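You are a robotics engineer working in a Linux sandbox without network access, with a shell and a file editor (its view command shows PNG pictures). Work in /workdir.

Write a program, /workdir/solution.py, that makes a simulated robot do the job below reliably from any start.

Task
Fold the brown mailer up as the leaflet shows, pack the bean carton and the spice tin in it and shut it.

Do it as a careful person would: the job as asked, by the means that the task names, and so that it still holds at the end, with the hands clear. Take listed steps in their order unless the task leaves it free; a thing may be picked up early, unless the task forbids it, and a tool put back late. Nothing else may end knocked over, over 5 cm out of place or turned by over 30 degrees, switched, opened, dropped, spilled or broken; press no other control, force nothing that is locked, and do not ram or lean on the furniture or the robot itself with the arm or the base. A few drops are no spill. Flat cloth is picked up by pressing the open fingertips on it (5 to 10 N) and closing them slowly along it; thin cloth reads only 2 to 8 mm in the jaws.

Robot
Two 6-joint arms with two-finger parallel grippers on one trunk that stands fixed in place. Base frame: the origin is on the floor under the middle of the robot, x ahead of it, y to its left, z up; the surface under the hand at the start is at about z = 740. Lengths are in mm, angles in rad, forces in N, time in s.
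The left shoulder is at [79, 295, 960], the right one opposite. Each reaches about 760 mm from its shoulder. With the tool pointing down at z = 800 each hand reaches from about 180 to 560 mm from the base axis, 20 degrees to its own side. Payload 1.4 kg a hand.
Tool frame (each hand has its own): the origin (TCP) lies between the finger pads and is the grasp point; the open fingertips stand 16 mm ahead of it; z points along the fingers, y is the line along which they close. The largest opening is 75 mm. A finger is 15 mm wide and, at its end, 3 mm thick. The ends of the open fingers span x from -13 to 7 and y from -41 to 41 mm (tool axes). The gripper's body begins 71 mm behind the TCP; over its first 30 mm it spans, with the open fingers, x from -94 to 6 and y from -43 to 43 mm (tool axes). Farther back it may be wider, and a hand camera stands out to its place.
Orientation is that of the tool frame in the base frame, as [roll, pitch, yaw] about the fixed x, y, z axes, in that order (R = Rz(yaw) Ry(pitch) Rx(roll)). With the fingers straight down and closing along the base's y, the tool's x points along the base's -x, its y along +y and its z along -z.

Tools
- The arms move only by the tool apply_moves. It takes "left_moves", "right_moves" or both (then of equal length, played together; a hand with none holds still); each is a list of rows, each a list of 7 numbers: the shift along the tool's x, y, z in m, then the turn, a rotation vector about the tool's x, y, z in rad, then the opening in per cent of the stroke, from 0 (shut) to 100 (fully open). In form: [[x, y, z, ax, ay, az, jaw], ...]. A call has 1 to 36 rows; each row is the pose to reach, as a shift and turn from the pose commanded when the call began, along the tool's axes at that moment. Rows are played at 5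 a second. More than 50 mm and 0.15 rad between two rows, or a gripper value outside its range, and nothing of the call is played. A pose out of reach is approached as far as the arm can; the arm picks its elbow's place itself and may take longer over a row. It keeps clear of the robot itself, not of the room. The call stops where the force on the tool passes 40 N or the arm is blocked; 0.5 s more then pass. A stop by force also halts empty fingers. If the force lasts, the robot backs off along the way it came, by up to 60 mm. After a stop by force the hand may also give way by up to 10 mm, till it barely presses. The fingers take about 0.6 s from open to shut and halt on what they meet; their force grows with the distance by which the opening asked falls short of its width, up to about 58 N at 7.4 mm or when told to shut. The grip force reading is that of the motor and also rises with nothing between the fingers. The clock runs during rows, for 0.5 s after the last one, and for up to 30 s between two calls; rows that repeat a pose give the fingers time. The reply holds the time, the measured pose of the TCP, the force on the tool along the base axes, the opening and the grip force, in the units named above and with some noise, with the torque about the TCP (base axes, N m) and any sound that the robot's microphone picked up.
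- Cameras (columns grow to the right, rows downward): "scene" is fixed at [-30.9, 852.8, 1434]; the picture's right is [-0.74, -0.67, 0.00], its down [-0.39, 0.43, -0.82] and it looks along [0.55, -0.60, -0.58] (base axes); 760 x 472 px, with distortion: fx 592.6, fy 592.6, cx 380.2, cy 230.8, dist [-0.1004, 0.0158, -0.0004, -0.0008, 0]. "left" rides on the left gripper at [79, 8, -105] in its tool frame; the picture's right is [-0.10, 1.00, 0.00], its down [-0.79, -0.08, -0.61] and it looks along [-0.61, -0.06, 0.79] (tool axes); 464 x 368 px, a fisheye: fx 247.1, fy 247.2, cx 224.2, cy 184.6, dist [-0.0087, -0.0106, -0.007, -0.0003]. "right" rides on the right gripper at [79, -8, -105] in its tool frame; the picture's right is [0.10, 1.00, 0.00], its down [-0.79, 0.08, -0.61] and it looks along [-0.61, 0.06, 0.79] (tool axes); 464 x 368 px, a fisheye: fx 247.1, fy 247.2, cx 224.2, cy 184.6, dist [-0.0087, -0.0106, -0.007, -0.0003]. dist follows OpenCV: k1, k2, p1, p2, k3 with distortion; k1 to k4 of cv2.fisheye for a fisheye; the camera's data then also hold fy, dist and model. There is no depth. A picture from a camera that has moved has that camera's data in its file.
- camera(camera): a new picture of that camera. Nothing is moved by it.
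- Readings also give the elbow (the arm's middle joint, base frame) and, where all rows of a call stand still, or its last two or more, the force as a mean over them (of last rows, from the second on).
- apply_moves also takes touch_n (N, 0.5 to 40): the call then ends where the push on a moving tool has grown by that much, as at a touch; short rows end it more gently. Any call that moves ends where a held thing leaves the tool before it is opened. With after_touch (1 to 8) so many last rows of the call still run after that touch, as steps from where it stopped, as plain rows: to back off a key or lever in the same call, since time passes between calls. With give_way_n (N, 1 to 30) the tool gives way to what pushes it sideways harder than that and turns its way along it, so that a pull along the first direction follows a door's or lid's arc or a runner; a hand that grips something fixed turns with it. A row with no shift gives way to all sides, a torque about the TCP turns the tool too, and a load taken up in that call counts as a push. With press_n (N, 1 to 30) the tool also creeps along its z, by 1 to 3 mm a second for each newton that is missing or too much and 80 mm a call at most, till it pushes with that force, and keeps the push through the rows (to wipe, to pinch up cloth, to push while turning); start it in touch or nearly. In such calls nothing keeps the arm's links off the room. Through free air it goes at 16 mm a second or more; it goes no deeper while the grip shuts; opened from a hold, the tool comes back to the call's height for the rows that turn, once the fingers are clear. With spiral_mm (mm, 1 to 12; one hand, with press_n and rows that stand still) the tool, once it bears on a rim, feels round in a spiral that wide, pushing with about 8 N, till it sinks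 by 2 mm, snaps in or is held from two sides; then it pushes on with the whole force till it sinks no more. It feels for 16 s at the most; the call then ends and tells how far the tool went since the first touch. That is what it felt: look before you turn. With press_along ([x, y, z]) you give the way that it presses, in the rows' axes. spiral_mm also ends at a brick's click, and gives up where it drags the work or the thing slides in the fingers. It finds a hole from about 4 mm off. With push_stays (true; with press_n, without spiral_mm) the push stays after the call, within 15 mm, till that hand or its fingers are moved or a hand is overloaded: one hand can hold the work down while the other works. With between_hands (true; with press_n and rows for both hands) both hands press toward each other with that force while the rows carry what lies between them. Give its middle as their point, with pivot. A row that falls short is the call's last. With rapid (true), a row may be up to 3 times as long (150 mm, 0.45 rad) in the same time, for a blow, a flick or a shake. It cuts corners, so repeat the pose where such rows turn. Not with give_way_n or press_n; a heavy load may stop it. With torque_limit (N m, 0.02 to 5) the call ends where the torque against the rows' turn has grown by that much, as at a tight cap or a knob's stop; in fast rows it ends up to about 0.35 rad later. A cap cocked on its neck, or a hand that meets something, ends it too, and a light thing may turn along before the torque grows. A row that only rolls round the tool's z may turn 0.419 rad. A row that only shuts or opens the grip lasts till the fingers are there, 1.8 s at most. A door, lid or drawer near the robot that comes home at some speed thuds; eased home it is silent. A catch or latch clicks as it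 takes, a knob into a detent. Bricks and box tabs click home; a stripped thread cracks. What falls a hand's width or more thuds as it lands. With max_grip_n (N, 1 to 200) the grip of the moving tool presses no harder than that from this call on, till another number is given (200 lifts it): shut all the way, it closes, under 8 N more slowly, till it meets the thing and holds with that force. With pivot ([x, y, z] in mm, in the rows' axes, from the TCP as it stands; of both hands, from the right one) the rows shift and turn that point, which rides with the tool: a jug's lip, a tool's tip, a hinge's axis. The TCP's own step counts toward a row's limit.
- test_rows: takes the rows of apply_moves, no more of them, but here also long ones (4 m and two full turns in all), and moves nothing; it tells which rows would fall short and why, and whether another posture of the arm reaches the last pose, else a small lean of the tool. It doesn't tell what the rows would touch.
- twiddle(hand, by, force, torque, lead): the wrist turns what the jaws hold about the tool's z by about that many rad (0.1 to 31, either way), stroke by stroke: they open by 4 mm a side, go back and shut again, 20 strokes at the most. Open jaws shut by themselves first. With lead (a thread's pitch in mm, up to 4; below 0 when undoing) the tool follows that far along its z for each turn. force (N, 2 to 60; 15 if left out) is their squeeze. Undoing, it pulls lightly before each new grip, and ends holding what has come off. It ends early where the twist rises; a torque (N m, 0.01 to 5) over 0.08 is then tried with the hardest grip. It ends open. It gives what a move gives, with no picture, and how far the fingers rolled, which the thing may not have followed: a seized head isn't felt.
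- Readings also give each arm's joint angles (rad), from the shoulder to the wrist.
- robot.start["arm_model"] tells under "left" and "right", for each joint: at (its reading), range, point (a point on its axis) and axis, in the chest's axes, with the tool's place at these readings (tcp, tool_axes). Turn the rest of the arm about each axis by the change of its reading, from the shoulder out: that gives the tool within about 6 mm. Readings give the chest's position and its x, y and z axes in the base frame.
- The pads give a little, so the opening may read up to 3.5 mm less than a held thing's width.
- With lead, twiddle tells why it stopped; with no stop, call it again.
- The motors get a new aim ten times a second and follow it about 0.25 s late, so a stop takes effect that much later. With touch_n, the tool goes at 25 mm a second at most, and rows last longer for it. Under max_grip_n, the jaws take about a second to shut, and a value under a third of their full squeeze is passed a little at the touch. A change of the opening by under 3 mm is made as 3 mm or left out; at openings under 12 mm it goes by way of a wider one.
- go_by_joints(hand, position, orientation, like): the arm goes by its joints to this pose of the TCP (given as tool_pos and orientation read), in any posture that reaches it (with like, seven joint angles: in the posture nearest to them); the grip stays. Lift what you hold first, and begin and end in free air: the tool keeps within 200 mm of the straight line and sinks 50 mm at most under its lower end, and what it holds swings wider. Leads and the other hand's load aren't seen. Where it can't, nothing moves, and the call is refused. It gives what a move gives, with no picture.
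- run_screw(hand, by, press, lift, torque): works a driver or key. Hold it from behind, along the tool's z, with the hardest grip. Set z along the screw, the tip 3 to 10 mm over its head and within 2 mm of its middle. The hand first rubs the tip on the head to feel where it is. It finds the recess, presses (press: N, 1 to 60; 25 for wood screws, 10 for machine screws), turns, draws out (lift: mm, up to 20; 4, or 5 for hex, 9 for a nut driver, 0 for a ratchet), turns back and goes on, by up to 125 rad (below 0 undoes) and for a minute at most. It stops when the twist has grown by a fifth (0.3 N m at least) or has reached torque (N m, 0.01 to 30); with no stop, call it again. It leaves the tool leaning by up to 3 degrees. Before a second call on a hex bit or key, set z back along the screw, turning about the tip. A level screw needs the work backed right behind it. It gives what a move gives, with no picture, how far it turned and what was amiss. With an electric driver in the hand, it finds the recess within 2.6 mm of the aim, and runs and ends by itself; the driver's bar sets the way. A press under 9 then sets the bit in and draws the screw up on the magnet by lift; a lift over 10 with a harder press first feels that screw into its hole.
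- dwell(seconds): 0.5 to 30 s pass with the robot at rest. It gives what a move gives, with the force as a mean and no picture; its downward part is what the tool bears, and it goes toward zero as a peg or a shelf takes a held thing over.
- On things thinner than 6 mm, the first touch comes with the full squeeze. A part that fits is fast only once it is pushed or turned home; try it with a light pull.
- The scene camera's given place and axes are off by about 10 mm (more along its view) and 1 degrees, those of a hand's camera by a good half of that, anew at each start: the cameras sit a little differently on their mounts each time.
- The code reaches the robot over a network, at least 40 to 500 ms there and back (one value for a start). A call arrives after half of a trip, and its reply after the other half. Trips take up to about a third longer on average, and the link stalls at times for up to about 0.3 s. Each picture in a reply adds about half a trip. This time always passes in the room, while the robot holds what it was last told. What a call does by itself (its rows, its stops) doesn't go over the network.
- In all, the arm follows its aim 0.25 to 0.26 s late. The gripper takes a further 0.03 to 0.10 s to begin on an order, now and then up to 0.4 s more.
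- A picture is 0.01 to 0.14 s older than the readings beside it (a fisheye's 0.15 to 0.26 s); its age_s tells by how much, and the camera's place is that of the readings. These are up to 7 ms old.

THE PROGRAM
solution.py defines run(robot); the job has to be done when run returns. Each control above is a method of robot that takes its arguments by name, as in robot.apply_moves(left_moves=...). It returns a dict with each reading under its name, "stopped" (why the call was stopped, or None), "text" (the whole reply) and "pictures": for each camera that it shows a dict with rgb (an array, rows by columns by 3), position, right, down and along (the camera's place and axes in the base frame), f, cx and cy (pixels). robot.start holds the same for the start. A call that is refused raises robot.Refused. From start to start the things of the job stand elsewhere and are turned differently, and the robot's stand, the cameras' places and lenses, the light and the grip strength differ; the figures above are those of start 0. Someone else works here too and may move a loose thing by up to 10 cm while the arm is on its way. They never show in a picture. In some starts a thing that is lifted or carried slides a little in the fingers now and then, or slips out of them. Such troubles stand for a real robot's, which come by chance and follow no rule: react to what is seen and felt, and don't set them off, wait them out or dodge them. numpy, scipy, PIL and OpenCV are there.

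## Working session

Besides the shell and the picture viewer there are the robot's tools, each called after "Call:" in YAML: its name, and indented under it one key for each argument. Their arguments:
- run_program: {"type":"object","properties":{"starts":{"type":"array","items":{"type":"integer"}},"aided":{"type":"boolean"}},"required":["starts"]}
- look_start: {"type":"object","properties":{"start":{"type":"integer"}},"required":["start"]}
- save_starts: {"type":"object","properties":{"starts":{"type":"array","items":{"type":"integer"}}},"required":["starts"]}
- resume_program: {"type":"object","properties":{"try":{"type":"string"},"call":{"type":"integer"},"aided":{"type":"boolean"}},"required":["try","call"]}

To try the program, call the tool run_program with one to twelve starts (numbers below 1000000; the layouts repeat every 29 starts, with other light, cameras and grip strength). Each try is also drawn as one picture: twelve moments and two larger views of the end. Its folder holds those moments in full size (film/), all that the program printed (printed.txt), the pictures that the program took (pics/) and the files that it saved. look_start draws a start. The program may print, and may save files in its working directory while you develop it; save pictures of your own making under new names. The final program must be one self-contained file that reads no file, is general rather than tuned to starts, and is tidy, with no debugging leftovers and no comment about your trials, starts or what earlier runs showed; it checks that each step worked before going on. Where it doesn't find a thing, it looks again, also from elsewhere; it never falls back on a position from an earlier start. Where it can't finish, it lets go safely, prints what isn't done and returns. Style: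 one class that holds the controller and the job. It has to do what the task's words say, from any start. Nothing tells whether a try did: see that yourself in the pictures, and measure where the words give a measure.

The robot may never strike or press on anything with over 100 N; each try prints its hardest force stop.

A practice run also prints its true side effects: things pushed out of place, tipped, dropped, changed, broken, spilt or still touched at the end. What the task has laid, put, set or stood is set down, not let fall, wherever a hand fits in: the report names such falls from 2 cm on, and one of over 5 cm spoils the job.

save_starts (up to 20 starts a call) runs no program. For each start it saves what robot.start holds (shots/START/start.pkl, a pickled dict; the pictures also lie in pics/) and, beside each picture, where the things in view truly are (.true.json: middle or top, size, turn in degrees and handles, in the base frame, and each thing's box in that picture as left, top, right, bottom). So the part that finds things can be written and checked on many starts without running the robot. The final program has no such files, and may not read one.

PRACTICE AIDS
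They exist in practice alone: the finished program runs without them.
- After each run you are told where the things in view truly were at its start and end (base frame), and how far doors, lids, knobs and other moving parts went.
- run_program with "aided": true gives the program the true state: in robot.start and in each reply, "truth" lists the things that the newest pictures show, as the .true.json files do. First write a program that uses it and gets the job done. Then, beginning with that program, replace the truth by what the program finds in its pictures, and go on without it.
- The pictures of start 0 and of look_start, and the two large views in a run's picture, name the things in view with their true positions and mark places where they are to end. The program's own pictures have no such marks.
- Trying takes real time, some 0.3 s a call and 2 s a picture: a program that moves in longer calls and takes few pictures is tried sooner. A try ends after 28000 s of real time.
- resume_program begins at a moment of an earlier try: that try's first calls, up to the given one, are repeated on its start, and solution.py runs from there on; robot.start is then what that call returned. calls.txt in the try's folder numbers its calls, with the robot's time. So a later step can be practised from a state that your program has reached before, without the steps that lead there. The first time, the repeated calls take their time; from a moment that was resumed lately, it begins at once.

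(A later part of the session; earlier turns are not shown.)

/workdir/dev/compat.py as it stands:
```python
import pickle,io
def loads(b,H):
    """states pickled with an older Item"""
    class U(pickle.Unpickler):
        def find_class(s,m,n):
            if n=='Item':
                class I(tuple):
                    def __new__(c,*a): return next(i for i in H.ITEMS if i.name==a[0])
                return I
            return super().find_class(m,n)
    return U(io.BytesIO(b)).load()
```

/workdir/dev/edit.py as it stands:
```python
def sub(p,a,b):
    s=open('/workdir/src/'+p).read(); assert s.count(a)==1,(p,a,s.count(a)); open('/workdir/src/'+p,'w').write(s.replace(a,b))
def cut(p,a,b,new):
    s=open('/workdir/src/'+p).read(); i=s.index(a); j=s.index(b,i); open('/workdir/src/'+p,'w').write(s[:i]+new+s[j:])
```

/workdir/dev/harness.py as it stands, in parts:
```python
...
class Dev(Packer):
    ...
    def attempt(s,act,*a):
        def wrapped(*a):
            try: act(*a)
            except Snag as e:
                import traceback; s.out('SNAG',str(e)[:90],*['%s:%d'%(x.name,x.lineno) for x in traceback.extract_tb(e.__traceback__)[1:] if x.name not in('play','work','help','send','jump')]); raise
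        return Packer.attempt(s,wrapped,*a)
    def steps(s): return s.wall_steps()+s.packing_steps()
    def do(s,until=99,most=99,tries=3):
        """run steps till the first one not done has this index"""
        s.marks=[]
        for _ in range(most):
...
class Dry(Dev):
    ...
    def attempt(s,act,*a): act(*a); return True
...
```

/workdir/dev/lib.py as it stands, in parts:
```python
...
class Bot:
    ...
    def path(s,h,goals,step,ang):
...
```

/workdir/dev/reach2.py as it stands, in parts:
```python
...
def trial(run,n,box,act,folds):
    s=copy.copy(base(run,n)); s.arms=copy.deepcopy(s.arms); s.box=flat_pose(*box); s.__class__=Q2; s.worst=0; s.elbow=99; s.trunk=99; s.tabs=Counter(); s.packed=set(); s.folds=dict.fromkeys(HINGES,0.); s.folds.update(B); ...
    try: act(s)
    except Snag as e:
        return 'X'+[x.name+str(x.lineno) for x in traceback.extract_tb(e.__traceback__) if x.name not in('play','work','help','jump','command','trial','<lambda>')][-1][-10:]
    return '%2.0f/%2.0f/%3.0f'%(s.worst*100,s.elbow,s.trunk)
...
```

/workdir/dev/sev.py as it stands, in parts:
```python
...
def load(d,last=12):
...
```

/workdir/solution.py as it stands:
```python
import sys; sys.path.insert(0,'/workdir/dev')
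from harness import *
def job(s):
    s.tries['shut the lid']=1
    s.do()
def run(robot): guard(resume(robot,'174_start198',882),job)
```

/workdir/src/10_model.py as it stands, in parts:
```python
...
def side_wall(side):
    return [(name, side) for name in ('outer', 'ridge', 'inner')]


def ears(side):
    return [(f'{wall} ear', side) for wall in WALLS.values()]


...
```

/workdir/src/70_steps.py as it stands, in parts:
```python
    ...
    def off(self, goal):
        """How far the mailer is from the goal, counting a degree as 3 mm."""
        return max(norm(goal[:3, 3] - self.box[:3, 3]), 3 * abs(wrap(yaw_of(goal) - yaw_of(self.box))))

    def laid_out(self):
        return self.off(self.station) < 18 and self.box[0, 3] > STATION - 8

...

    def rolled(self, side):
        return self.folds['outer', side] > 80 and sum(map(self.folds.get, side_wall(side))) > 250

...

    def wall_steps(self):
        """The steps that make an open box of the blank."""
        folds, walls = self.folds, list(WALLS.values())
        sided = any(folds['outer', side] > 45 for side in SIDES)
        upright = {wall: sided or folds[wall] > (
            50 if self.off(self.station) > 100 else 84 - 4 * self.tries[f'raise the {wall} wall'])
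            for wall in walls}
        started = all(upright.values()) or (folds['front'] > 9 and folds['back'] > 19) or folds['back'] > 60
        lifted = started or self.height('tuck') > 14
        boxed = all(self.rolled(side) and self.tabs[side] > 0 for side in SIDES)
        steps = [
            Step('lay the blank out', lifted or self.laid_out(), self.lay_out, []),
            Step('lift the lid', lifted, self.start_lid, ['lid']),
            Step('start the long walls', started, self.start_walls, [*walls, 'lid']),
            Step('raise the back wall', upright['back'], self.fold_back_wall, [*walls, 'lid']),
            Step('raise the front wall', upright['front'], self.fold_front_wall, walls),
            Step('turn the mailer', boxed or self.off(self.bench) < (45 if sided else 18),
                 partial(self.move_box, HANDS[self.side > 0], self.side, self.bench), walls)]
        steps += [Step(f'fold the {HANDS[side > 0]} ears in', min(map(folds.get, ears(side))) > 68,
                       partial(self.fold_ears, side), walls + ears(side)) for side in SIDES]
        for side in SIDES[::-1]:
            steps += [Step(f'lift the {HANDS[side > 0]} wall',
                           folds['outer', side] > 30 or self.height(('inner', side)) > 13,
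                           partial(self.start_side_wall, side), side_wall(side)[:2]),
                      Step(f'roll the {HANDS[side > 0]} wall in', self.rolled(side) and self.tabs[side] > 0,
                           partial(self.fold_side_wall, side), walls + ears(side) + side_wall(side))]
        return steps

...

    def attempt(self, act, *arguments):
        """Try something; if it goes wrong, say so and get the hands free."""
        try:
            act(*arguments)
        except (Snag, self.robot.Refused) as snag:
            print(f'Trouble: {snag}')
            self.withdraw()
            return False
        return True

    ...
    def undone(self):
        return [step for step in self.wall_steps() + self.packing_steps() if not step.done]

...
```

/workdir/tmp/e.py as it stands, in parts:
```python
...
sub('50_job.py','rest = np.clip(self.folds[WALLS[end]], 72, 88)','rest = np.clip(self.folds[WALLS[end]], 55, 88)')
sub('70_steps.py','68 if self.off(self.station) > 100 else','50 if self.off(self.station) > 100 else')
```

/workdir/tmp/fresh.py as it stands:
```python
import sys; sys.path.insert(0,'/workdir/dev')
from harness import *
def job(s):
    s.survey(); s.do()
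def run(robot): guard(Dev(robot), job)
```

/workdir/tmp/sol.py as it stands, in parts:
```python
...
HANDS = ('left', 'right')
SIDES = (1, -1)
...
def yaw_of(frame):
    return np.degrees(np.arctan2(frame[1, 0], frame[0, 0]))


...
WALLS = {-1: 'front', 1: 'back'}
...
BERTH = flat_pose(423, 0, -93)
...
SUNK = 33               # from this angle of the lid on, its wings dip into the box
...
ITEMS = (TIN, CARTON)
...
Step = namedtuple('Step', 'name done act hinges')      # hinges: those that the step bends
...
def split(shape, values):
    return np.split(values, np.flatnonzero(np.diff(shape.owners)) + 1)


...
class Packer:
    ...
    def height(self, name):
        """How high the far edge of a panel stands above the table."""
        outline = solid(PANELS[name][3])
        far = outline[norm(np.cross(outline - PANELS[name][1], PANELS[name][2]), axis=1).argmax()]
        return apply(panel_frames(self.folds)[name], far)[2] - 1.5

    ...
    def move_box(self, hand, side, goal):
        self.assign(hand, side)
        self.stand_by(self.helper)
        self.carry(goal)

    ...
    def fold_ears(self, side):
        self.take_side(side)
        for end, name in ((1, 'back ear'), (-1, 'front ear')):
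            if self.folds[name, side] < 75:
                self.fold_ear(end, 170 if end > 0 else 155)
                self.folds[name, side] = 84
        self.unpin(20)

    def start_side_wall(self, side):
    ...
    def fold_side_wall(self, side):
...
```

```bash
cd /workdir && cat > dev/reach3.py <<'E'
import sys; sys.path.insert(0,'/workdir/dev')
from reach2 import *
import reach2
Z={k:0 for k in B}
U={**Z,'front':85,'back':76}
E_={**U,**{e:84 for e in ears(1)+ears(-1)}}
def tabs(s,side):
    s.fold_side_wall(side)
A={'earR':(lambda s:s.fold_ears(1),U),'earL':(lambda s:s.fold_ears(-1),U),'liftL':(lambda s:s.start_side_wall(-1),E_),'rollL':(lambda s:s.fold_side_wall(-1),{**E_,('ridge',-1):12}),
'liftR':(lambda s:s.start_side_wall(1),{**B,**dict.fromkeys(side_wall(1),0)}),'rollR':(lambda s:s.fold_side_wall(1),{**B,**dict.fromkeys(side_wall(1),0),('ridge',1):12}),
'carry':(lambda s:s.move_box('right',1,BERTH),{})}
if __name__=='__main__':
  run,n=sys.argv[1],int(sys.argv[2])
  for name in sys.argv[3].split(','):
      act,f=A[name]
      for y,yaw in ((0,-90),(0,-82),(0,-98),(-105,-90),(-105,-82),(-105,-98),(60,-90)):
        print('%6s %4d %d'%(name,y,yaw),' '.join('%d:%s'%(x,trial(run,n,(x,y,yaw),act,f)) for x in (418,435,453,470)),flush=True)
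E
(python3 dev/reach3.py 174_start198 882 earR,earL,liftL,carry > tmp/o1.txt &); python3 dev/reach3.py 174_start198 882 rollL,liftR,rollR; sleep 5; cat tmp/o1.txt; python3 - <<'E'
import sys; sys.path.insert(0,'/workdir/dev')
from harness import *
import compat,harness
for d in sorted(glob.glob('/workdir/runs/17[34]_*')+glob.glob('/workdir/runs/157_*')):
    st=pickle.load(open(d+'/states.pkl','rb')); x=compat.loads(st[max(k for k in st if k!='maps')],harness)
    print(int(d.split('start')[1])%29,x['side'],x['station'][:2,3],x['bench'][:2,3],round(yaw_of(x['bench'])),end=' | ')
E
```

```text
 rollL    0 -90 418: 0/99/ 62 435: 0/99/ 79 453: 0/99/ 97 470: 0/95/ 99
 rollL    0 -82 418: 0/99/ 22 435: 0/99/ 39 453: 0/98/ 57 470: 0/93/ 74
 rollL    0 -98 418: 0/99/ 72 435: 0/99/ 89 453: 0/96/ 99 470: 0/91/ 99
 rollL -105 -90 418: 0/87/ 62 435: 0/83/ 79 453: 0/78/ 97 470: 0/73/ 99
 rollL -105 -82 418: 0/87/ 22 435: 0/83/ 39 453: 0/78/ 57 470: 0/74/ 74
 rollL -105 -98 418: 0/86/ 72 435: 0/81/ 89 453: 0/76/ 99 470: 0/71/ 99
 rollL   60 -90 418: 0/96/ 62 435: 0/91/ 79 453: 0/87/ 97 470: 0/82/ 99
 liftR    0 -90 418: 0/99/ 65 435: 0/99/ 82 453: 0/99/ 99 470: 0/99/ 99
 liftR    0 -82 418: 0/99/ 59 435: 0/99/ 76 453: 0/99/ 94 470: 0/96/ 99
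 liftR    0 -98 418: 0/99/ 47 435: 0/99/ 64 453: 0/99/ 82 470: 0/99/ 99
 liftR -105 -90 418: 0/90/ 65 435: 0/86/ 82 453: 0/81/ 99 470: 0/77/ 99
 liftR -105 -82 418: 0/89/ 59 435: 0/85/ 76 453: 0/81/ 94 470: 0/76/ 99
 liftR -105 -98 418: 0/90/ 47 435: 0/86/ 64 453: 0/81/ 82 470: 0/76/ 99
 liftR   60 -90 418: 0/99/ 65 435: 0/99/ 82 453: 0/99/ 99 470: 0/98/ 99
 rollR    0 -90 418: 0/99/ 65 435: 0/99/ 82 453: 0/94/ 99 470: 0/89/ 99
 rollR    0 -82 418: 0/99/ 59 435: 0/94/ 76 453: 0/89/ 94 470: 0/83/ 99
 rollR    0 -98 418: 0/99/ 37 435: 0/99/ 54 453: 0/96/ 72 470: 0/91/ 89
 rollR -105 -90 418: 0/90/ 65 435: 0/86/ 82 453: 0/81/ 99 470: 0/77/ 99
 rollR -105 -82 418: 0/72/ 59 435: 0/66/ 76 453: 0/59/ 94 470: 0/51/ 99
 rollR -105 -98 418: 0/90/ 37 435: 0/86/ 54 453: 0/81/ 72 470: 0/76/ 89
 rollR   60 -90 418: 0/92/ 65 435: 0/87/ 82 453: 0/82/ 99 470: 0/77/ 99
  earR    0 -90 418: 0/99/ -9 435: 0/99/  8 453: 0/96/ 26 470: 0/90/ 43
  earR    0 -82 418: 0/91/ 32 435: 0/85/ 49 453: 0/78/ 67 470: 0/71/ 84
  earR    0 -98 418: 0/99/-46 435: 0/99/-29 453: 0/99/-11 470: 0/99/  6
  earR -105 -90 418: 0/90/ -9 435: 0/86/  8 453: 0/81/ 26 470: 0/77/ 43
  earR -105 -82 418: 0/81/ 32 435: 0/75/ 49 453: 0/67/ 67 470: 0/58/ 84
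  earR -105 -98 418: 0/90/-46 435: 0/86/-29 453: 0/81/-11 470: 0/76/  6
  earR   60 -90 418: 0/99/ -9 435: 0/99/  8 453: 0/95/ 26 470: 0/89/ 43
  earL    0 -90 418: 0/99/-22 435: 0/99/ -5 453: 0/99/ 13 470: 0/95/ 30
  earL    0 -82 418: 0/99/-56 435: 0/99/-39 453: 0/98/-21 470: 0/93/ -4
  earL    0 -98 418: 0/97/ 10 435: 0/91/ 27 453: 0/84/ 45 470: 0/77/ 62
  earL -105 -90 418: 0/99/-22 435: 0/99/ -5 453: 0/99/ 13 470: 0/93/ 30
  earL -105 -82 418: 0/99/-56 435: 0/99/-39 453: 0/99/-21 470: 0/99/ -4
  earL -105 -98 418: 0/96/ 10 435: 0/90/ 27 453: 0/84/ 45 470: 0/77/ 62
  earL   60 -90 418: 0/96/-22 435: 0/91/ -5 453: 0/87/ 13 470: 0/82/ 30
 liftL    0 -90 418: 0/99/ 22 435: 0/99/ 39 453: 0/99/ 57 470: 0/95/ 74
 liftL    0 -82 418: 0/99/  9 435: 0/99/ 26 453: 0/98/ 44 470: 0/93/ 61
 liftL    0 -98 418: 0/99/ 37 435: 0/99/ 54 453: 0/99/ 72 470: 0/95/ 89
 liftL -105 -90 418: 0/91/ 22 435: 0/87/ 39 453: 0/82/ 57 470: 0/77/ 74
 liftL -105 -82 418: 0/92/  9 435: 0/88/ 26 453: 0/83/ 44 470: 0/79/ 61
 liftL -105 -98 418: 0/89/ 37 435: 0/85/ 54 453: 0/79/ 72 470: 0/74/ 89
 liftL   60 -90 418: 0/96/ 22 435: 0/91/ 39 453: 0/87/ 57 470: 0/82/ 74
 carry    0 -90 418: 0/87/ 31 435: 0/84/ 31 453: 0/78/ 31 470: 0/73/ 31
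 carry    0 -82 418: 0/87/ 31 435: 0/84/ 31 453: 0/78/ 31 470: 0/73/ 31
 carry    0 -98 418: 0/87/ 31 435: 0/83/ 31 453: 0/78/ 31 470: 0/73/ 31
 carry -105 -90 418: 0/87/ 31 435: 0/87/ 31 453: 0/87/ 31 470: 0/87/ 31
 carry -105 -82 418: 0/87/ 31 435: 0/87/ 31 453: 0/87/ 31 470: 0/87/ 31
 carry -105 -98 418: 0/87/ 31 435: 0/87/ 31 453: 0/87/ 31 470: 0/87/ 31
 carry   60 -90 418: 0/73/ 31 435: 0/68/ 31 453: 0/61/ 31 470: 0/54/ 31
28 1 [410. -55.] [435.   0.] -90 | 0 1 [410. -40.] [435.   0.] -90 | 1 -1 [410. -50.] [435.   0.] -90 | 2 1 [410. -40.] [435.   0.] -90 | 3 -1 [410.  40.] [435.   0.] -90 | 4 1 [ 410. -100.] [430. -90.] -87 | 5 1 [410. -85.] [435.   0.] -90 | 6 1 [410. -40.] [435.   0.] -90 | 7 -1 [410.  10.] [435.   0.] -90 | 8 1 [410. -40.] [435.   0.] -90 | 9 1 [410. -40.] [435.   0.] -90 | 10 1 [410. -40.] [435.   0.] -90 | 16 1 [410. -40.] [435.   0.] -90 | 17 1 [410. -40.] [435.   0.] -90 | 18 -1 [410.  40.] [435.   0.] -90 | 19 1 [410. -40.] [435.   0.] -90 | 20 -1 [410.  40.] [435.   0.] -90 | 21 1 [410. -40.] [435.   0.] -87 | 22 1 [410. -40.] [435.   0.] -90 | 23 1 [410. -40.] [435.   0.] -90 | 4 1 [ 410. -100.] [430. -90.] -87 | 5 1 [410. -85.] [435.   0.] -90 | 8 1 [410. -40.] [435.   0.] -90 | 15 1 [410. -40.] [435.   0.] -90 | 24 1 [410. -40.] [435.   0.] -90 | 25 1 [410. -40.] [435.   0.] -90 | 26 1 [410. -40.] [435.   0.] -90 | 27 1 [410. -40.] [435.   0.] -90 | 28 1 [410. -40.] [435.   0.] -90 | 0 1 [410. -40.] [435.   0.] -90 | 1 -1 [410. -50.] [435.   0.] -90 | 2 1 [410. -40.] [435.   0.] -90 | 3 -1 [410.  40.] [435.   0.] -90 | 4 1 [ 410. -100.] [430. -90.] -87 | 6 1 [410. -40.] [435.   0.] -90 | 7 -1 [410.  25.] [435.   0.] -90 | 
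```

```bash
cd /workdir && python3 - <<'E'
import sys; sys.path.insert(0,'dev')
from edit import sub,cut
cut('70_steps.py',"    def wall_steps(self):","    def attempt(self",'''    def placing(self, name, goal, slack, act, later):
        """The later steps, after one that moves the mailer; before a retry, it has to lie more exactly."""
        if self.tries[name] < 3 and any(self.tries[step.name] and not step.done for step in later):
            slack = min(slack, 12)
        return [Step(name, self.off(goal) < slack, partial(act, goal), [*WALLS.values(), 'lid']), *later]

    def long_wall_steps(self):
        folds, walls = self.folds, list(WALLS.values())
        upright = {wall: self.sided() or folds[wall] > (
            50 if self.off(self.station) > 100 else 84 - 4 * self.tries[f'raise the {wall} wall'])
            for wall in walls}
        started = all(upright.values()) or (folds['front'] > 9 and folds['back'] > 19) or folds['back'] > 60
        lifted = started or self.height('tuck') > 14
        return [Step('lay the blank out', lifted or self.laid_out(), self.lay_out, []),
                Step('lift the lid', lifted, self.start_lid, ['lid']),
                Step('start the long walls', started, self.start_walls, [*walls, 'lid']),
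                Step('raise the back wall', upright['back'], self.fold_back_wall, [*walls, 'lid']),
                Step('raise the front wall', upright['front'], self.fold_front_wall, walls)]

    def side_wall_steps(self):
        folds, walls = self.folds, list(WALLS.values())
        steps = [Step(f'fold the {HANDS[side > 0]} ears in', min(map(folds.get, ears(side))) > 68,
                      partial(self.fold_ears, side), walls + ears(side)) for side in SIDES]
        for side in SIDES[::-1]:
            steps += [Step(f'lift the {HANDS[side > 0]} wall',
                           folds['outer', side] > 30 or self.height(('inner', side)) > 13,
                           partial(self.start_side_wall, side), side_wall(side)[:2]),
                      Step(f'roll the {HANDS[side > 0]} wall in', self.rolled(side) and self.tabs[side] > 0,
                           partial(self.fold_side_wall, side), walls + ears(side) + side_wall(side))]
        if all(step.done for step in steps):
            return steps
        return self.placing('turn the mailer', self.bench, 45 if self.sided() else 18,
                            partial(self.move_box, HANDS[self.side > 0], self.side), steps)

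    def packing_steps(self):
        folds, wings = self.folds, [('wing', side) for side in SIDES]
        top = ['lid', 'tuck', *wings]
        closed = folds['lid'] > SUNK
        flapped = folds['tuck'] > 55 and min(map(folds.get, wings)) > 80
        steps = [Step(f'pack the {item.name}', item in self.packed, partial(self.pack, item), ['lid'])
                 for item in ITEMS]
        steps += [
            Step('stand the lid up', folds['lid'] > 0 or folds['wing', 1] > 20, self.stand_lid_up, ['lid']),
            Step('fold the flaps of the lid', closed or flapped, self.fold_flaps, top),
            Step('set the wings square', closed or max(map(folds.get, wings)) < 96,
                 partial(self.spread_wings, 88), top),
            Step('shut the lid', folds['lid'] > 86.5, self.shut, top)]
        if closed:
            return steps
        return self.placing('set the box straight', BERTH, 35 if self.packed else 12,
                            partial(self.move_box, 'right', 1), steps)

''')
sub('70_steps.py',"return [step for step in self.wall_steps() + self.packing_steps() if not step.done]","""steps = self.long_wall_steps() + self.side_wall_steps() + self.packing_steps()
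        return [step for step in steps if not step.done]""")
sub('70_steps.py',"    def rolled(self, side):","""    def sided(self):
        return any(self.folds['outer', side] > 45 for side in SIDES)

    def rolled(self, side):""")
s=open('/workdir/dev/harness.py').read()
s=s.replace("    def steps(s): return s.wall_steps()+s.packing_steps()\n","""    def steps(s):
        D=Step('',True,None,[]); a,b=s.side_wall_steps(),s.packing_steps()
        return s.long_wall_steps()+[D]*(7-len(a))+a+[D]*(7-len(b))+b
""")
open('/workdir/dev/harness.py','w').write(s)
E
./build.sh
```

```text
unused top []
unused def __init__
undefined set()
attrs set, never read set()
long [] lines 2154
```

```bash
cd /workdir && cp solution.py tmp/solution_176.py && cp -r src tmp/src_176 && cp tmp/fresh.py solution.py
```

```text
(no output)
```

Call:
run_program:
  starts: [212,213,214,215,216,217,219,220,221,222,223,224]
  aided: true

```text
start 212: the program ran to its end; ended at 1953 s after 1075 calls; force stops 0; side effects: none; picture: runs/176_start212/film.png
truly, at the start (base frame, mm): brown mailer middle [408.0, -14.0, 741.0], turned -131.0 degrees; bean carton middle [278.0, 271.0, 751.0], turned -124.0 degrees; brown mailer inside top [411.0, -17.0, 743.0], turned -131.0 degrees; spice tin middle [318.0, -381.0, 749.0], turned -120.0 degrees; brown mailer right back ear middle [395.0, -172.0, 741.0], turned to 0.0 degrees (shut 90.0, open 0.0); brown mailer right wall top middle [293.0, -146.0, 741.0], turned to 0.0 degrees (shut 90.0, open 0.0); brown mailer right inner wall middle [269.0, -173.0, 741.0], turned to 0.0 degrees (shut 90.0, open 0.0); brown mailer right outer wall middle [318.0, -118.0, 741.0], turned to 0.0 degrees (shut 90.0, open 0.0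); brown mailer right lid wing middle [474.0, -228.0, 741.0], turned to 0.0 degrees (shut 90.0, open 0.0); brown mailer right front ear middle [253.0, -48.0, 741.0], turned to -0.0 degrees (shut 90.0, open 0.0); brown mailer front wall middle [337.0, 49.0, 741.0], turned to 0.0 degrees (shut 90.0, open 0.0); brown mailer back wall middle [480.0, -77.0, 741.0], turned to -0.0 degrees (shut 90.0, open 0.0); brown mailer left front ear middle [422.0, 144.0, 741.0], turned to -0.0 degrees (shut 90.0, open 0.0); brown mailer lid middle [551.0, -139.0, 741.0], turned to -0.0 degrees (shut 90.0, open 0.0); brown mailer left outer wall middle [499.0, 89.0, 741.0], turned to 0.0 degrees (shut 90.0, open 0.0); brown mailer left wall top middle [524.0, 117.0, 741.0], turned to 0.0 degrees (shut 90.0, open 0.0)
truly, at the end (base frame, mm): brown mailer right wall top middle [435.0, -112.0, 809.0], turned to 90.7 degrees (shut 90.0, open 0.0); brown mailer right lid wing middle [435.0, -103.0, 782.0], turned to 90.2 degrees (shut 90.0, open 0.0); brown mailer right outer wall middle [435.0, -115.0, 776.0], turned to 89.6 degrees (shut 90.0, open 0.0); brown mailer right inner wall middle [435.0, -108.0, 776.0], turned to 88.7 degrees (shut 90.0, open 0.0); brown mailer lid middle [430.0, -12.0, 807.0], turned to 91.1 degrees (shut 90.0, open 0.0); brown mailer front wall middle [368.0, -15.0, 775.0], turned to 89.2 degrees (shut 90.0, open 0.0); brown mailer left wall top middle [424.0, 88.0, 810.0], turned to 88.4 degrees (shut 90.0, open 0.0); brown mailer left outer wall middle [424.0, 92.0, 776.0], turned to 89.6 degrees (shut 90.0, open 0.0); brown mailer left inner wall middle [424.0, 84.0, 776.0], turned to 91.0 degrees (shut 90.0, open 0.0); brown mailer left lid wing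 middle [425.0, 81.0, 782.0], turned to 89.1 degrees (shut 90.0, open 0.0); brown mailer back wall middle [490.0, -8.0, 776.0], turned to 91.1 degrees (shut 90.0, open 0.0)
truly, parts that move: brown mailer right back ear turns from 90 (shut) to 0 (open) degrees: 0 at the start, -24.4 to 162.8 on the way, 89.6 at the end; brown mailer right wall top turns from 90 (shut) to 0 (open) degrees: 0 at the start, -0.2 to 99.7 on the way, 90.7 at the end; brown mailer right inner wall turns from 90 (shut) to 0 (open) degrees: 0 at the start, -1.2 to 107.4 on the way, 88.7 at the end; brown mailer right outer wall turns from 90 (shut) to 0 (open) degrees: 0 at the start, 0 to 90.4 on the way, 89.6 at the end; brown mailer right lid wing turns from 90 (shut) to 0 (open) degrees: 0 at the start, 0 to 164.5 on the way, 90.2 at the end; brown mailer right front ear turns from 90 (shut) to 0 (open) degrees: -0 at the start, -59.2 to 147.1 on the way, 89.5 at the end; brown mailer front wall turns from 90 (shut) to 0 (open) degrees: 0 at the start, 0 to 155.6 on the way, 89.2 at the end; brown mailer back wall turns from 90 (shut) to 0 (open) degrees: -0 at the start, -0 to 147.4 on the way, 91.1 at the end
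[1075] end | 430 -12 741 -87 bearR=90 topR=91 innerR=89 outerR=90 wingR=90 fearR=90 front=89 back=91 fearL=90 lid=91 outerL=90 topL=88 innerL=91 bearL=90 tuck=88 wingL=89
0:57 0:138 0:175 1:209 2:248 3:293 4:334 5:372 6:397 7:432 8:466 9:518 10:597 10:635 11:672 12:729 13:754 14:803 15:851 16:877 16:947 17:1000 18:1025

start 213: the program ran to its end; ended at 1685 s after 987 calls; force stops 1, the hardest at 40 N; side effects: none; picture: runs/176_start213/film.png
truly, at the start (base frame, mm): brown mailer middle [448.0, -29.0, 741.0], turned -91.0 degrees; bean carton middle [463.0, 359.0, 751.0], turned 25.0 degrees; brown mailer inside top [452.0, -29.0, 743.0], turned -91.0 degrees; spice tin middle [606.0, -336.0, 749.0], turned -38.0 degrees; brown mailer left front ear middle [356.0, 99.0, 741.0], turned to -0.0 degrees (shut 90.0, open 0.0); brown mailer left inner wall middle [451.0, 182.0, 741.0], turned to 0.0 degrees (shut 90.0, open 0.0); brown mailer left wall top middle [451.0, 146.0, 741.0], turned to 0.0 degrees (shut 90.0, open 0.0); brown mailer left outer wall middle [450.0, 108.0, 741.0], turned to 0.0 degrees (shut 90.0, open 0.0); brown mailer front wall middle [353.0, -28.0, 741.0], turned to 0.0 degrees (shut 90.0, open 0.0); brown mailer left back ear middle [544.0, 97.0, 741.0], turned to 0.0 degrees (shut 90.0, open 0.0); brown mailer back wall middle [544.0, -30.0, 741.0], turned to -0.0 degrees (shut 90.0, open 0.0); brown mailer left lid wing middle [640.0, 86.0, 741.0], turned to 0.0 degrees (shut 90.0, open 0.0); brown mailer right front ear middle [353.0, -156.0, 741.0], turned to -0.0 degrees (shut 90.0, open 0.0); brown mailer right inner wall middle [446.0, -241.0, 741.0], turned to 0.0 degrees (shut 90.0, open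 0.0); brown mailer lid middle [638.0, -32.0, 741.0], turned to -0.0 degrees (shut 90.0, open 0.0); brown mailer right outer wall middle [447.0, -167.0, 741.0], turned to 0.0 degrees (shut 90.0, open 0.0)
truly, at the end (base frame, mm): brown mailer right wall top middle [426.0, -105.0, 810.0], turned to 82.6 degrees (shut 90.0, open 0.0); brown mailer right lid wing middle [426.0, -98.0, 782.0], turned to 89.2 degrees (shut 90.0, open 0.0); brown mailer right outer wall middle [426.0, -109.0, 776.0], turned to 89.6 degrees (shut 90.0, open 0.0); brown mailer right inner wall middle [426.0, -102.0, 777.0], turned to 96.7 degrees (shut 90.0, open 0.0); brown mailer lid middle [423.0, -5.0, 807.0], turned to 91.1 degrees (shut 90.0, open 0.0); brown mailer left wall top middle [419.0, 95.0, 810.0], turned to 87.2 degrees (shut 90.0, open 0.0); brown mailer front wall middle [361.0, -7.0, 775.0], turned to 89.2 degrees (shut 90.0, open 0.0); brown mailer left outer wall middle [419.0, 98.0, 776.0], turned to 89.6 degrees (shut 90.0, open 0.0); brown mailer left inner wall middle [419.0, 91.0, 776.0], turned to 92.1 degrees (shut 90.0, open 0.0); brown mailer left lid wing middle [420.0, 87.0, 782.0], turned to 89.2 degrees (shut 90.0, open 0.0)
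truly, parts that move: brown mailer left front ear turns from 90 (shut) to 0 (open) degrees: -0 at the start, -62.8 to 147.7 on the way, 89.5 at the end; brown mailer left inner wall turns from 90 (shut) to 0 (open) degrees: 0 at the start, -1.2 to 113.8 on the way, 92.1 at the end; brown mailer left wall top turns from 90 (shut) to 0 (open) degrees: 0 at the start, -0.2 to 89.2 on the way, 87.2 at the end; brown mailer left outer wall turns from 90 (shut) to 0 (open) degrees: 0 at the start, 0 to 90.4 on the way, 89.6 at the end; brown mailer front wall turns from 90 (shut) to 0 (open) degrees: 0 at the start, 0 to 156.7 on the way, 89.2 at the end; brown mailer left back ear turns from 90 (shut) to 0 (open) degrees: 0 at the start, -27.7 to 163.7 on the way, 89.6 at the end; brown mailer back wall turns from 90 (shut) to 0 (open) degrees: -0 at the start, -0 to 148.7 on the way, 91.1 at the end; brown mailer left lid wing turns from 90 (shut) to 0 (open) degrees: 0 at the start, 0 to 172 on the way, 89.2 at the end
Trouble: stopped in row 4 (left hand): the force on the tool passed its limit at 40 N (the readings are from after the stop); the commanded pose is now the measured one
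[987] end | 423 -5 741 -88 fearL=90 innerL=92 topL=87 outerL=90 front=89 bearL=90 back=91 wingL=89 fearR=90 innerR=97 lid=91 outerR=90 topR=83 bearR=90 wingR=89 tuck=88
0:57 0:139 0:177 1:212 2:251 3:297 4:339 5:376 6:401 7:436 8:470 9:523 10:585 11:625 12:673 13:698 14:769 15:818 16:844 17:913 18:938

start 214: the program ran to its end; ended at 1849 s after 1016 calls; force stops 0; side effects: none; picture: runs/176_start214/film.png
truly, at the start (base frame, mm): brown mailer middle [444.0, -24.0, 741.0], turned -114.0 degrees; bean carton middle [392.0, 382.0, 751.0], turned -158.0 degrees; brown mailer inside top [448.0, -26.0, 743.0], turned -114.0 degrees; spice tin middle [427.0, -406.0, 749.0], turned 76.0 degrees; brown mailer right wall top middle [372.0, -184.0, 741.0], turned to 0.0 degrees (shut 90.0, open 0.0); brown mailer right outer wall middle [387.0, -150.0, 741.0], turned to 0.0 degrees (shut 90.0, open 0.0); brown mailer right inner wall middle [357.0, -217.0, 741.0], turned to 0.0 degrees (shut 90.0, open 0.0); brown mailer right front ear middle [306.0, -101.0, 741.0], turned to -0.0 degrees (shut 90.0, open 0.0); brown mailer right back ear middle [477.0, -179.0, 741.0], turned to 0.0 degrees (shut 90.0, open 0.0); brown mailer front wall middle [358.0, 15.0, 741.0], turned to 0.0 degrees (shut 90.0, open 0.0); brown mailer back wall middle [531.0, -64.0, 741.0], turned to -0.0 degrees (shut 90.0, open 0.0); brown mailer right lid wing middle [569.0, -210.0, 741.0], turned to 0.0 degrees (shut 90.0, open 0.0); brown mailer lid middle [617.0, -103.0, 741.0], turned to -0.0 degrees (shut 90.0, open 0.0); brown mailer left front ear middle [411.0, 131.0, 741.0], turned to -0.0 degrees (shut 90.0, open 0.0); brown mailer left outer wall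 middle [501.0, 101.0, 741.0], turned to 0.0 degrees (shut 90.0, open 0.0); brown mailer left back ear middle [583.0, 53.0, 741.0], turned to 0.0 degrees (shut 90.0, open 0.0)
truly, at the end (base frame, mm): brown mailer right wall top middle [433.0, -101.0, 810.0], turned to 87.7 degrees (shut 90.0, open 0.0); brown mailer right lid wing middle [433.0, -93.0, 782.0], turned to 89.1 degrees (shut 90.0, open 0.0); brown mailer right outer wall middle [433.0, -105.0, 776.0], turned to 89.6 degrees (shut 90.0, open 0.0); brown mailer right inner wall middle [433.0, -97.0, 776.0], turned to 91.7 degrees (shut 90.0, open 0.0); brown mailer lid middle [428.0, -1.0, 807.0], turned to 91.1 degrees (shut 90.0, open 0.0); brown mailer left wall top middle [423.0, 99.0, 810.0], turned to 88.0 degrees (shut 90.0, open 0.0); brown mailer front wall middle [366.0, -4.0, 775.0], turned to 89.2 degrees (shut 90.0, open 0.0); brown mailer left outer wall middle [423.0, 102.0, 776.0], turned to 89.6 degrees (shut 90.0, open 0.0); brown mailer left inner wall middle [423.0, 95.0, 776.0], turned to 91.4 degrees (shut 90.0, open 0.0); brown mailer left lid wing middle [424.0, 91.0, 782.0], turned to 89.1 degrees (shut 90.0, open 0.0)
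truly, parts that move: brown mailer right wall top turns from 90 (shut) to 0 (open) degrees: 0 at the start, 0 to 99.8 on the way, 87.7 at the end; brown mailer right outer wall turns from 90 (shut) to 0 (open) degrees: 0 at the start, 0 to 90.4 on the way, 89.6 at the end; brown mailer right inner wall turns from 90 (shut) to 0 (open) degrees: 0 at the start, -1.3 to 109.1 on the way, 91.7 at the end; brown mailer right front ear turns from 90 (shut) to 0 (open) degrees: -0 at the start, -54 to 148.8 on the way, 89.5 at the end; brown mailer right back ear turns from 90 (shut) to 0 (open) degrees: 0 at the start, -23.8 to 161.7 on the way, 89.6 at the end; brown mailer front wall turns from 90 (shut) to 0 (open) degrees: 0 at the start, 0 to 154 on the way, 89.2 at the end; brown mailer back wall turns from 90 (shut) to 0 (open) degrees: -0 at the start, -0 to 147.1 on the way, 91.1 at the end; brown mailer right lid wing turns from 90 (shut) to 0 (open) degrees: 0 at the start, 0 to 159.8 on the way, 89.1 at the end
Trouble: the bean carton has slipped from the fingers
[1016] end | 428 -1 741 -87 topR=88 outerR=90 innerR=92 fearR=90 bearR=90 front=89 back=91 wingR=89 lid=91 fearL=90 outerL=90 bearL=90 innerL=91 topL=88 wingL=89 tuck=88
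0:57 0:139 1:176 2:214 3:258 4:300 5:338 6:363 7:398 8:433 9:487 10:549 11:587 12:661 13:686 14:735 14:781 15:847 16:873 17:942 18:967

start 215: the program ran to its end; ended at 1620 s after 946 calls; force stops 0; side effects: none; picture: runs/176_start215/film.png
truly, at the start (base frame, mm): brown mailer middle [376.0, -12.0, 741.0], turned -94.0 degrees; bean carton middle [499.0, 350.0, 751.0], turned -21.0 degrees; brown mailer inside top [380.0, -13.0, 743.0], turned -94.0 degrees; spice tin middle [559.0, -252.0, 749.0], turned -167.0 degrees; brown mailer left front ear middle [291.0, 122.0, 741.0], turned to -0.0 degrees (shut 90.0, open 0.0); brown mailer left outer wall middle [386.0, 125.0, 741.0], turned to 0.0 degrees (shut 90.0, open 0.0); brown mailer left wall top middle [388.0, 162.0, 741.0], turned to 0.0 degrees (shut 90.0, open 0.0); brown mailer left inner wall middle [391.0, 199.0, 741.0], turned to 0.0 degrees (shut 90.0, open 0.0); brown mailer front wall middle [281.0, -6.0, 741.0], turned to 0.0 degrees (shut 90.0, open 0.0); brown mailer left back ear middle [479.0, 108.0, 741.0], turned to 0.0 degrees (shut 90.0, open 0.0); brown mailer back wall middle [472.0, -19.0, 741.0], turned to -0.0 degrees (shut 90.0, open 0.0); brown mailer right front ear middle [273.0, -133.0, 741.0], turned to -0.0 degrees (shut 90.0, open 0.0); brown mailer left lid wing middle [574.0, 92.0, 741.0], turned to 0.0 degrees (shut 90.0, open 0.0); brown mailer right outer wall middle [367.0, -149.0, 741.0], turned to 0.0 degrees (shut 90.0, open 0.0); brown mailer lid middle [565.0, -25.0, 741.0], turned to -0.0 degrees (shut 90.0, open 0.0); brown mailer right inner wall middle [361.0, -223.0, 741.0], turned to 0.0 degrees (shut 90.0, open 0.0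)
truly, at the end (base frame, mm): brown mailer right wall top middle [433.0, -106.0, 810.0], turned to 89.6 degrees (shut 90.0, open 0.0); brown mailer right lid wing middle [433.0, -98.0, 782.0], turned to 89.1 degrees (shut 90.0, open 0.0); brown mailer right outer wall middle [433.0, -109.0, 776.0], turned to 89.6 degrees (shut 90.0, open 0.0); brown mailer right inner wall middle [433.0, -102.0, 776.0], turned to 89.8 degrees (shut 90.0, open 0.0); brown mailer left wall top middle [424.0, 95.0, 810.0], turned to 87.3 degrees (shut 90.0, open 0.0); brown mailer lid middle [429.0, -5.0, 807.0], turned to 91.1 degrees (shut 90.0, open 0.0); brown mailer left outer wall middle [424.0, 98.0, 776.0], turned to 89.6 degrees (shut 90.0, open 0.0); brown mailer front wall middle [367.0, -8.0, 775.0], turned to 89.2 degrees (shut 90.0, open 0.0); brown mailer left inner wall middle [424.0, 91.0, 776.0], turned to 92.1 degrees (shut 90.0, open 0.0); brown mailer left lid wing middle [425.0, 87.0, 782.0], turned to 89.2 degrees (shut 90.0, open 0.0)
truly, parts that move: brown mailer left front ear turns from 90 (shut) to 0 (open) degrees: -0 at the start, -60.4 to 147.1 on the way, 89.5 at the end; brown mailer left outer wall turns from 90 (shut) to 0 (open) degrees: 0 at the start, 0 to 91.1 on the way, 89.6 at the end; brown mailer left wall top turns from 90 (shut) to 0 (open) degrees: 0 at the start, 0 to 89.2 on the way, 87.3 at the end; brown mailer left inner wall turns from 90 (shut) to 0 (open) degrees: 0 at the start, -1.3 to 119 on the way, 92.1 at the end; brown mailer front wall turns from 90 (shut) to 0 (open) degrees: 0 at the start, 0 to 156 on the way, 89.2 at the end; brown mailer left back ear turns from 90 (shut) to 0 (open) degrees: 0 at the start,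 -26.6 to 160 on the way, 89.6 at the end; brown mailer back wall turns from 90 (shut) to 0 (open) degrees: -0 at the start, -0 to 148.3 on the way, 91.1 at the end; brown mailer right front ear turns from 90 (shut) to 0 (open) degrees: -0 at the start, -60.4 to 145.6 on the way, 89.5 at the end
[946] end | 429 -5 741 -87 fearL=90 outerL=90 topL=87 innerL=92 front=89 bearL=90 back=91 fearR=90 wingL=89 outerR=90 lid=91 innerR=90 topR=90 bearR=90 wingR=89 tuck=88
0:57 0:143 1:176 2:214 3:258 4:302 5:340 6:365 7:400 8:435 9:489 10:553 11:591 12:649 13:674 14:727 15:777 16:803 17:872 18:897

start 216: the program ran to its end; ended at 2179 s after 1013 calls; force stops 0; side effects: none; picture: runs/176_start216/film.png
truly, at the start (base frame, mm): brown mailer middle [454.0, -59.0, 741.0], turned 146.0 degrees; bean carton middle [461.0, 280.0, 751.0], turned 44.0 degrees; brown mailer inside top [451.0, -63.0, 743.0], turned 146.0 degrees; spice tin middle [470.0, -418.0, 749.0], turned -92.0 degrees; brown mailer right inner wall middle [278.0, 58.0, 741.0], turned to 0.0 degrees (shut 90.0, open 0.0); brown mailer right wall top middle [308.0, 38.0, 741.0], turned to 0.0 degrees (shut 90.0, open 0.0); brown mailer right front ear middle [400.0, 90.0, 741.0], turned to -0.0 degrees (shut 90.0, open 0.0); brown mailer right outer wall middle [339.0, 17.0, 741.0], turned to -0.0 degrees (shut 90.0, open 0.0); brown mailer right back ear middle [295.0, -67.0, 741.0], turned to 0.0 degrees (shut 90.0, open 0.0); brown mailer front wall middle [507.0, 20.0, 741.0], turned to 0.0 degrees (shut 90.0, open 0.0); brown mailer tuck flap middle [298.0, -292.0, 741.0], turned to -0.0 degrees (shut 90.0, open 0.0); brown mailer back wall middle [400.0, -139.0, 741.0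], turned to -0.0 degrees (shut 90.0, open 0.0); brown mailer right lid wing middle [250.0, -152.0, 741.0], turned to 0.0 degrees (shut 90.0, open 0.0); brown mailer left lid wing middle [446.0, -283.0, 741.0], turned to 0.0 degrees (shut 90.0, open 0.0); brown mailer lid middle [348.0, -217.0, 741.0], turned to -0.0 degrees (shut 90.0, open 0.0); brown mailer left front ear middle [612.0, -52.0, 741.0], turned to -0.0 degrees (shut 90.0, open 0.0)
truly, at the end (base frame, mm): brown mailer right wall top middle [430.0, -108.0, 810.0], turned to 89.5 degrees (shut 90.0, open 0.0); brown mailer right lid wing middle [430.0, -101.0, 782.0], turned to 89.1 degrees (shut 90.0, open 0.0); brown mailer right outer wall middle [430.0, -112.0, 776.0], turned to 89.6 degrees (shut 90.0, open 0.0); brown mailer right inner wall middle [430.0, -105.0, 776.0], turned to 89.9 degrees (shut 90.0, open 0.0); brown mailer left wall top middle [423.0, 92.0, 810.0], turned to 89.3 degrees (shut 90.0, open 0.0); brown mailer lid middle [426.0, -8.0, 807.0], turned to 91.1 degrees (shut 90.0, open 0.0); brown mailer left outer wall middle [422.0, 95.0, 776.0], turned to 89.6 degrees (shut 90.0, open 0.0); brown mailer left inner wall middle [423.0, 88.0, 776.0], turned to 90.1 degrees (shut 90.0, open 0.0); brown mailer left lid wing middle [424.0, 84.0, 782.0], turned to 89.1 degrees (shut 90.0, open 0.0); brown mailer front wall middle [364.0, -11.0, 775.0], turned to 89.2 degrees (shut 90.0, open 0.0)
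truly, parts that move: brown mailer right inner wall turns from 90 (shut) to 0 (open) degrees: 0 at the start, -1 to 110.1 on the way, 89.9 at the end; brown mailer right wall top turns from 90 (shut) to 0 (open) degrees: 0 at the start, -0.1 to 98.5 on the way, 89.5 at the end; brown mailer right front ear turns from 90 (shut) to 0 (open) degrees: -0 at the start, -67.1 to 148.9 on the way, 89.5 at the end; brown mailer right outer wall turns from 90 (shut) to 0 (open) degrees: -0 at the start, -0 to 90.4 on the way, 89.6 at the end; brown mailer right back ear turns from 90 (shut) to 0 (open) degrees: 0 at the start, -32.3 to 167.2 on the way, 89.6 at the end; brown mailer front wall turns from 90 (shut) to 0 (open) degrees: 0 at the start, 0 to 158 on the way, 89.2 at the end; brown mailer tuck flap turns from 90 (shut) to 0 (open) degrees: -0 at the start, -1.4 to 126.5 on the way, 88.5 at the end; brown mailer back wall turns from 90 (shut) to 0 (open) degrees: -0 at the start, -0 to 150.1 on the way, 91.1 at the end
[1013] end | 426 -8 741 -88 innerR=90 topR=90 fearR=90 outerR=90 bearR=90 front=89 tuck=88 back=91 wingR=89 wingL=89 lid=91 fearL=90 bearL=90 outerL=90 topL=89 innerL=90
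0:57 0:141 1:176 2:216 3:261 4:303 5:341 6:366 5:401 6:426 7:457 8:491 9:543 10:601 11:639 12:721 13:746 14:794 15:844 16:870 17:939 18:964

start 217: the program ran to its end; ended at 1770 s after 996 calls; force stops 0; side effects: none; picture: runs/176_start217/film.png
truly, at the start (base frame, mm): brown mailer middle [397.0, 64.0, 741.0], turned -98.0 degrees; bean carton middle [527.0, 349.0, 751.0], turned 158.0 degrees; brown mailer inside top [401.0, 63.0, 743.0], turned -98.0 degrees; spice tin middle [325.0, -392.0, 749.0], turned -168.0 degrees; brown mailer right wall top middle [371.0, -109.0, 741.0], turned to 0.0 degrees (shut 90.0, open 0.0); brown mailer right inner wall middle [366.0, -146.0, 741.0], turned to 0.0 degrees (shut 90.0, open 0.0); brown mailer right front ear middle [285.0, -49.0, 741.0], turned to -0.0 degrees (shut 90.0, open 0.0); brown mailer right outer wall middle [377.0, -72.0, 741.0], turned to 0.0 degrees (shut 90.0, open 0.0); brown mailer right back ear middle [471.0, -76.0, 741.0], turned to 0.0 degrees (shut 90.0, open 0.0); brown mailer front wall middle [303.0, 78.0, 741.0], turned to 0.0 degrees (shut 90.0, open 0.0); brown mailer back wall middle [491.0, 50.0, 741.0], turned to -0.0 degrees (shut 90.0, open 0.0); brown mailer right lid wing middle [568.0, -80.0, 741.0], turned to 0.0 degrees (shut 90.0, open 0.0); brown mailer left inner wall middle [428.0, 273.0, 741.0], turned to 0.0 degrees (shut 90.0, open 0.0); brown mailer lid middle [584.0, 36.0, 741.0], turned to -0.0 degrees (shut 90.0, open 0.0); brown mailer left front ear middle [322.0, 204.0, 741.0], turned to -0.0 degrees (shut 90.0, open 0.0); brown mailer left wall top middle [422.0, 237.0, 741.0], turned to 0.0 degrees (shut 90.0, open 0.0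)
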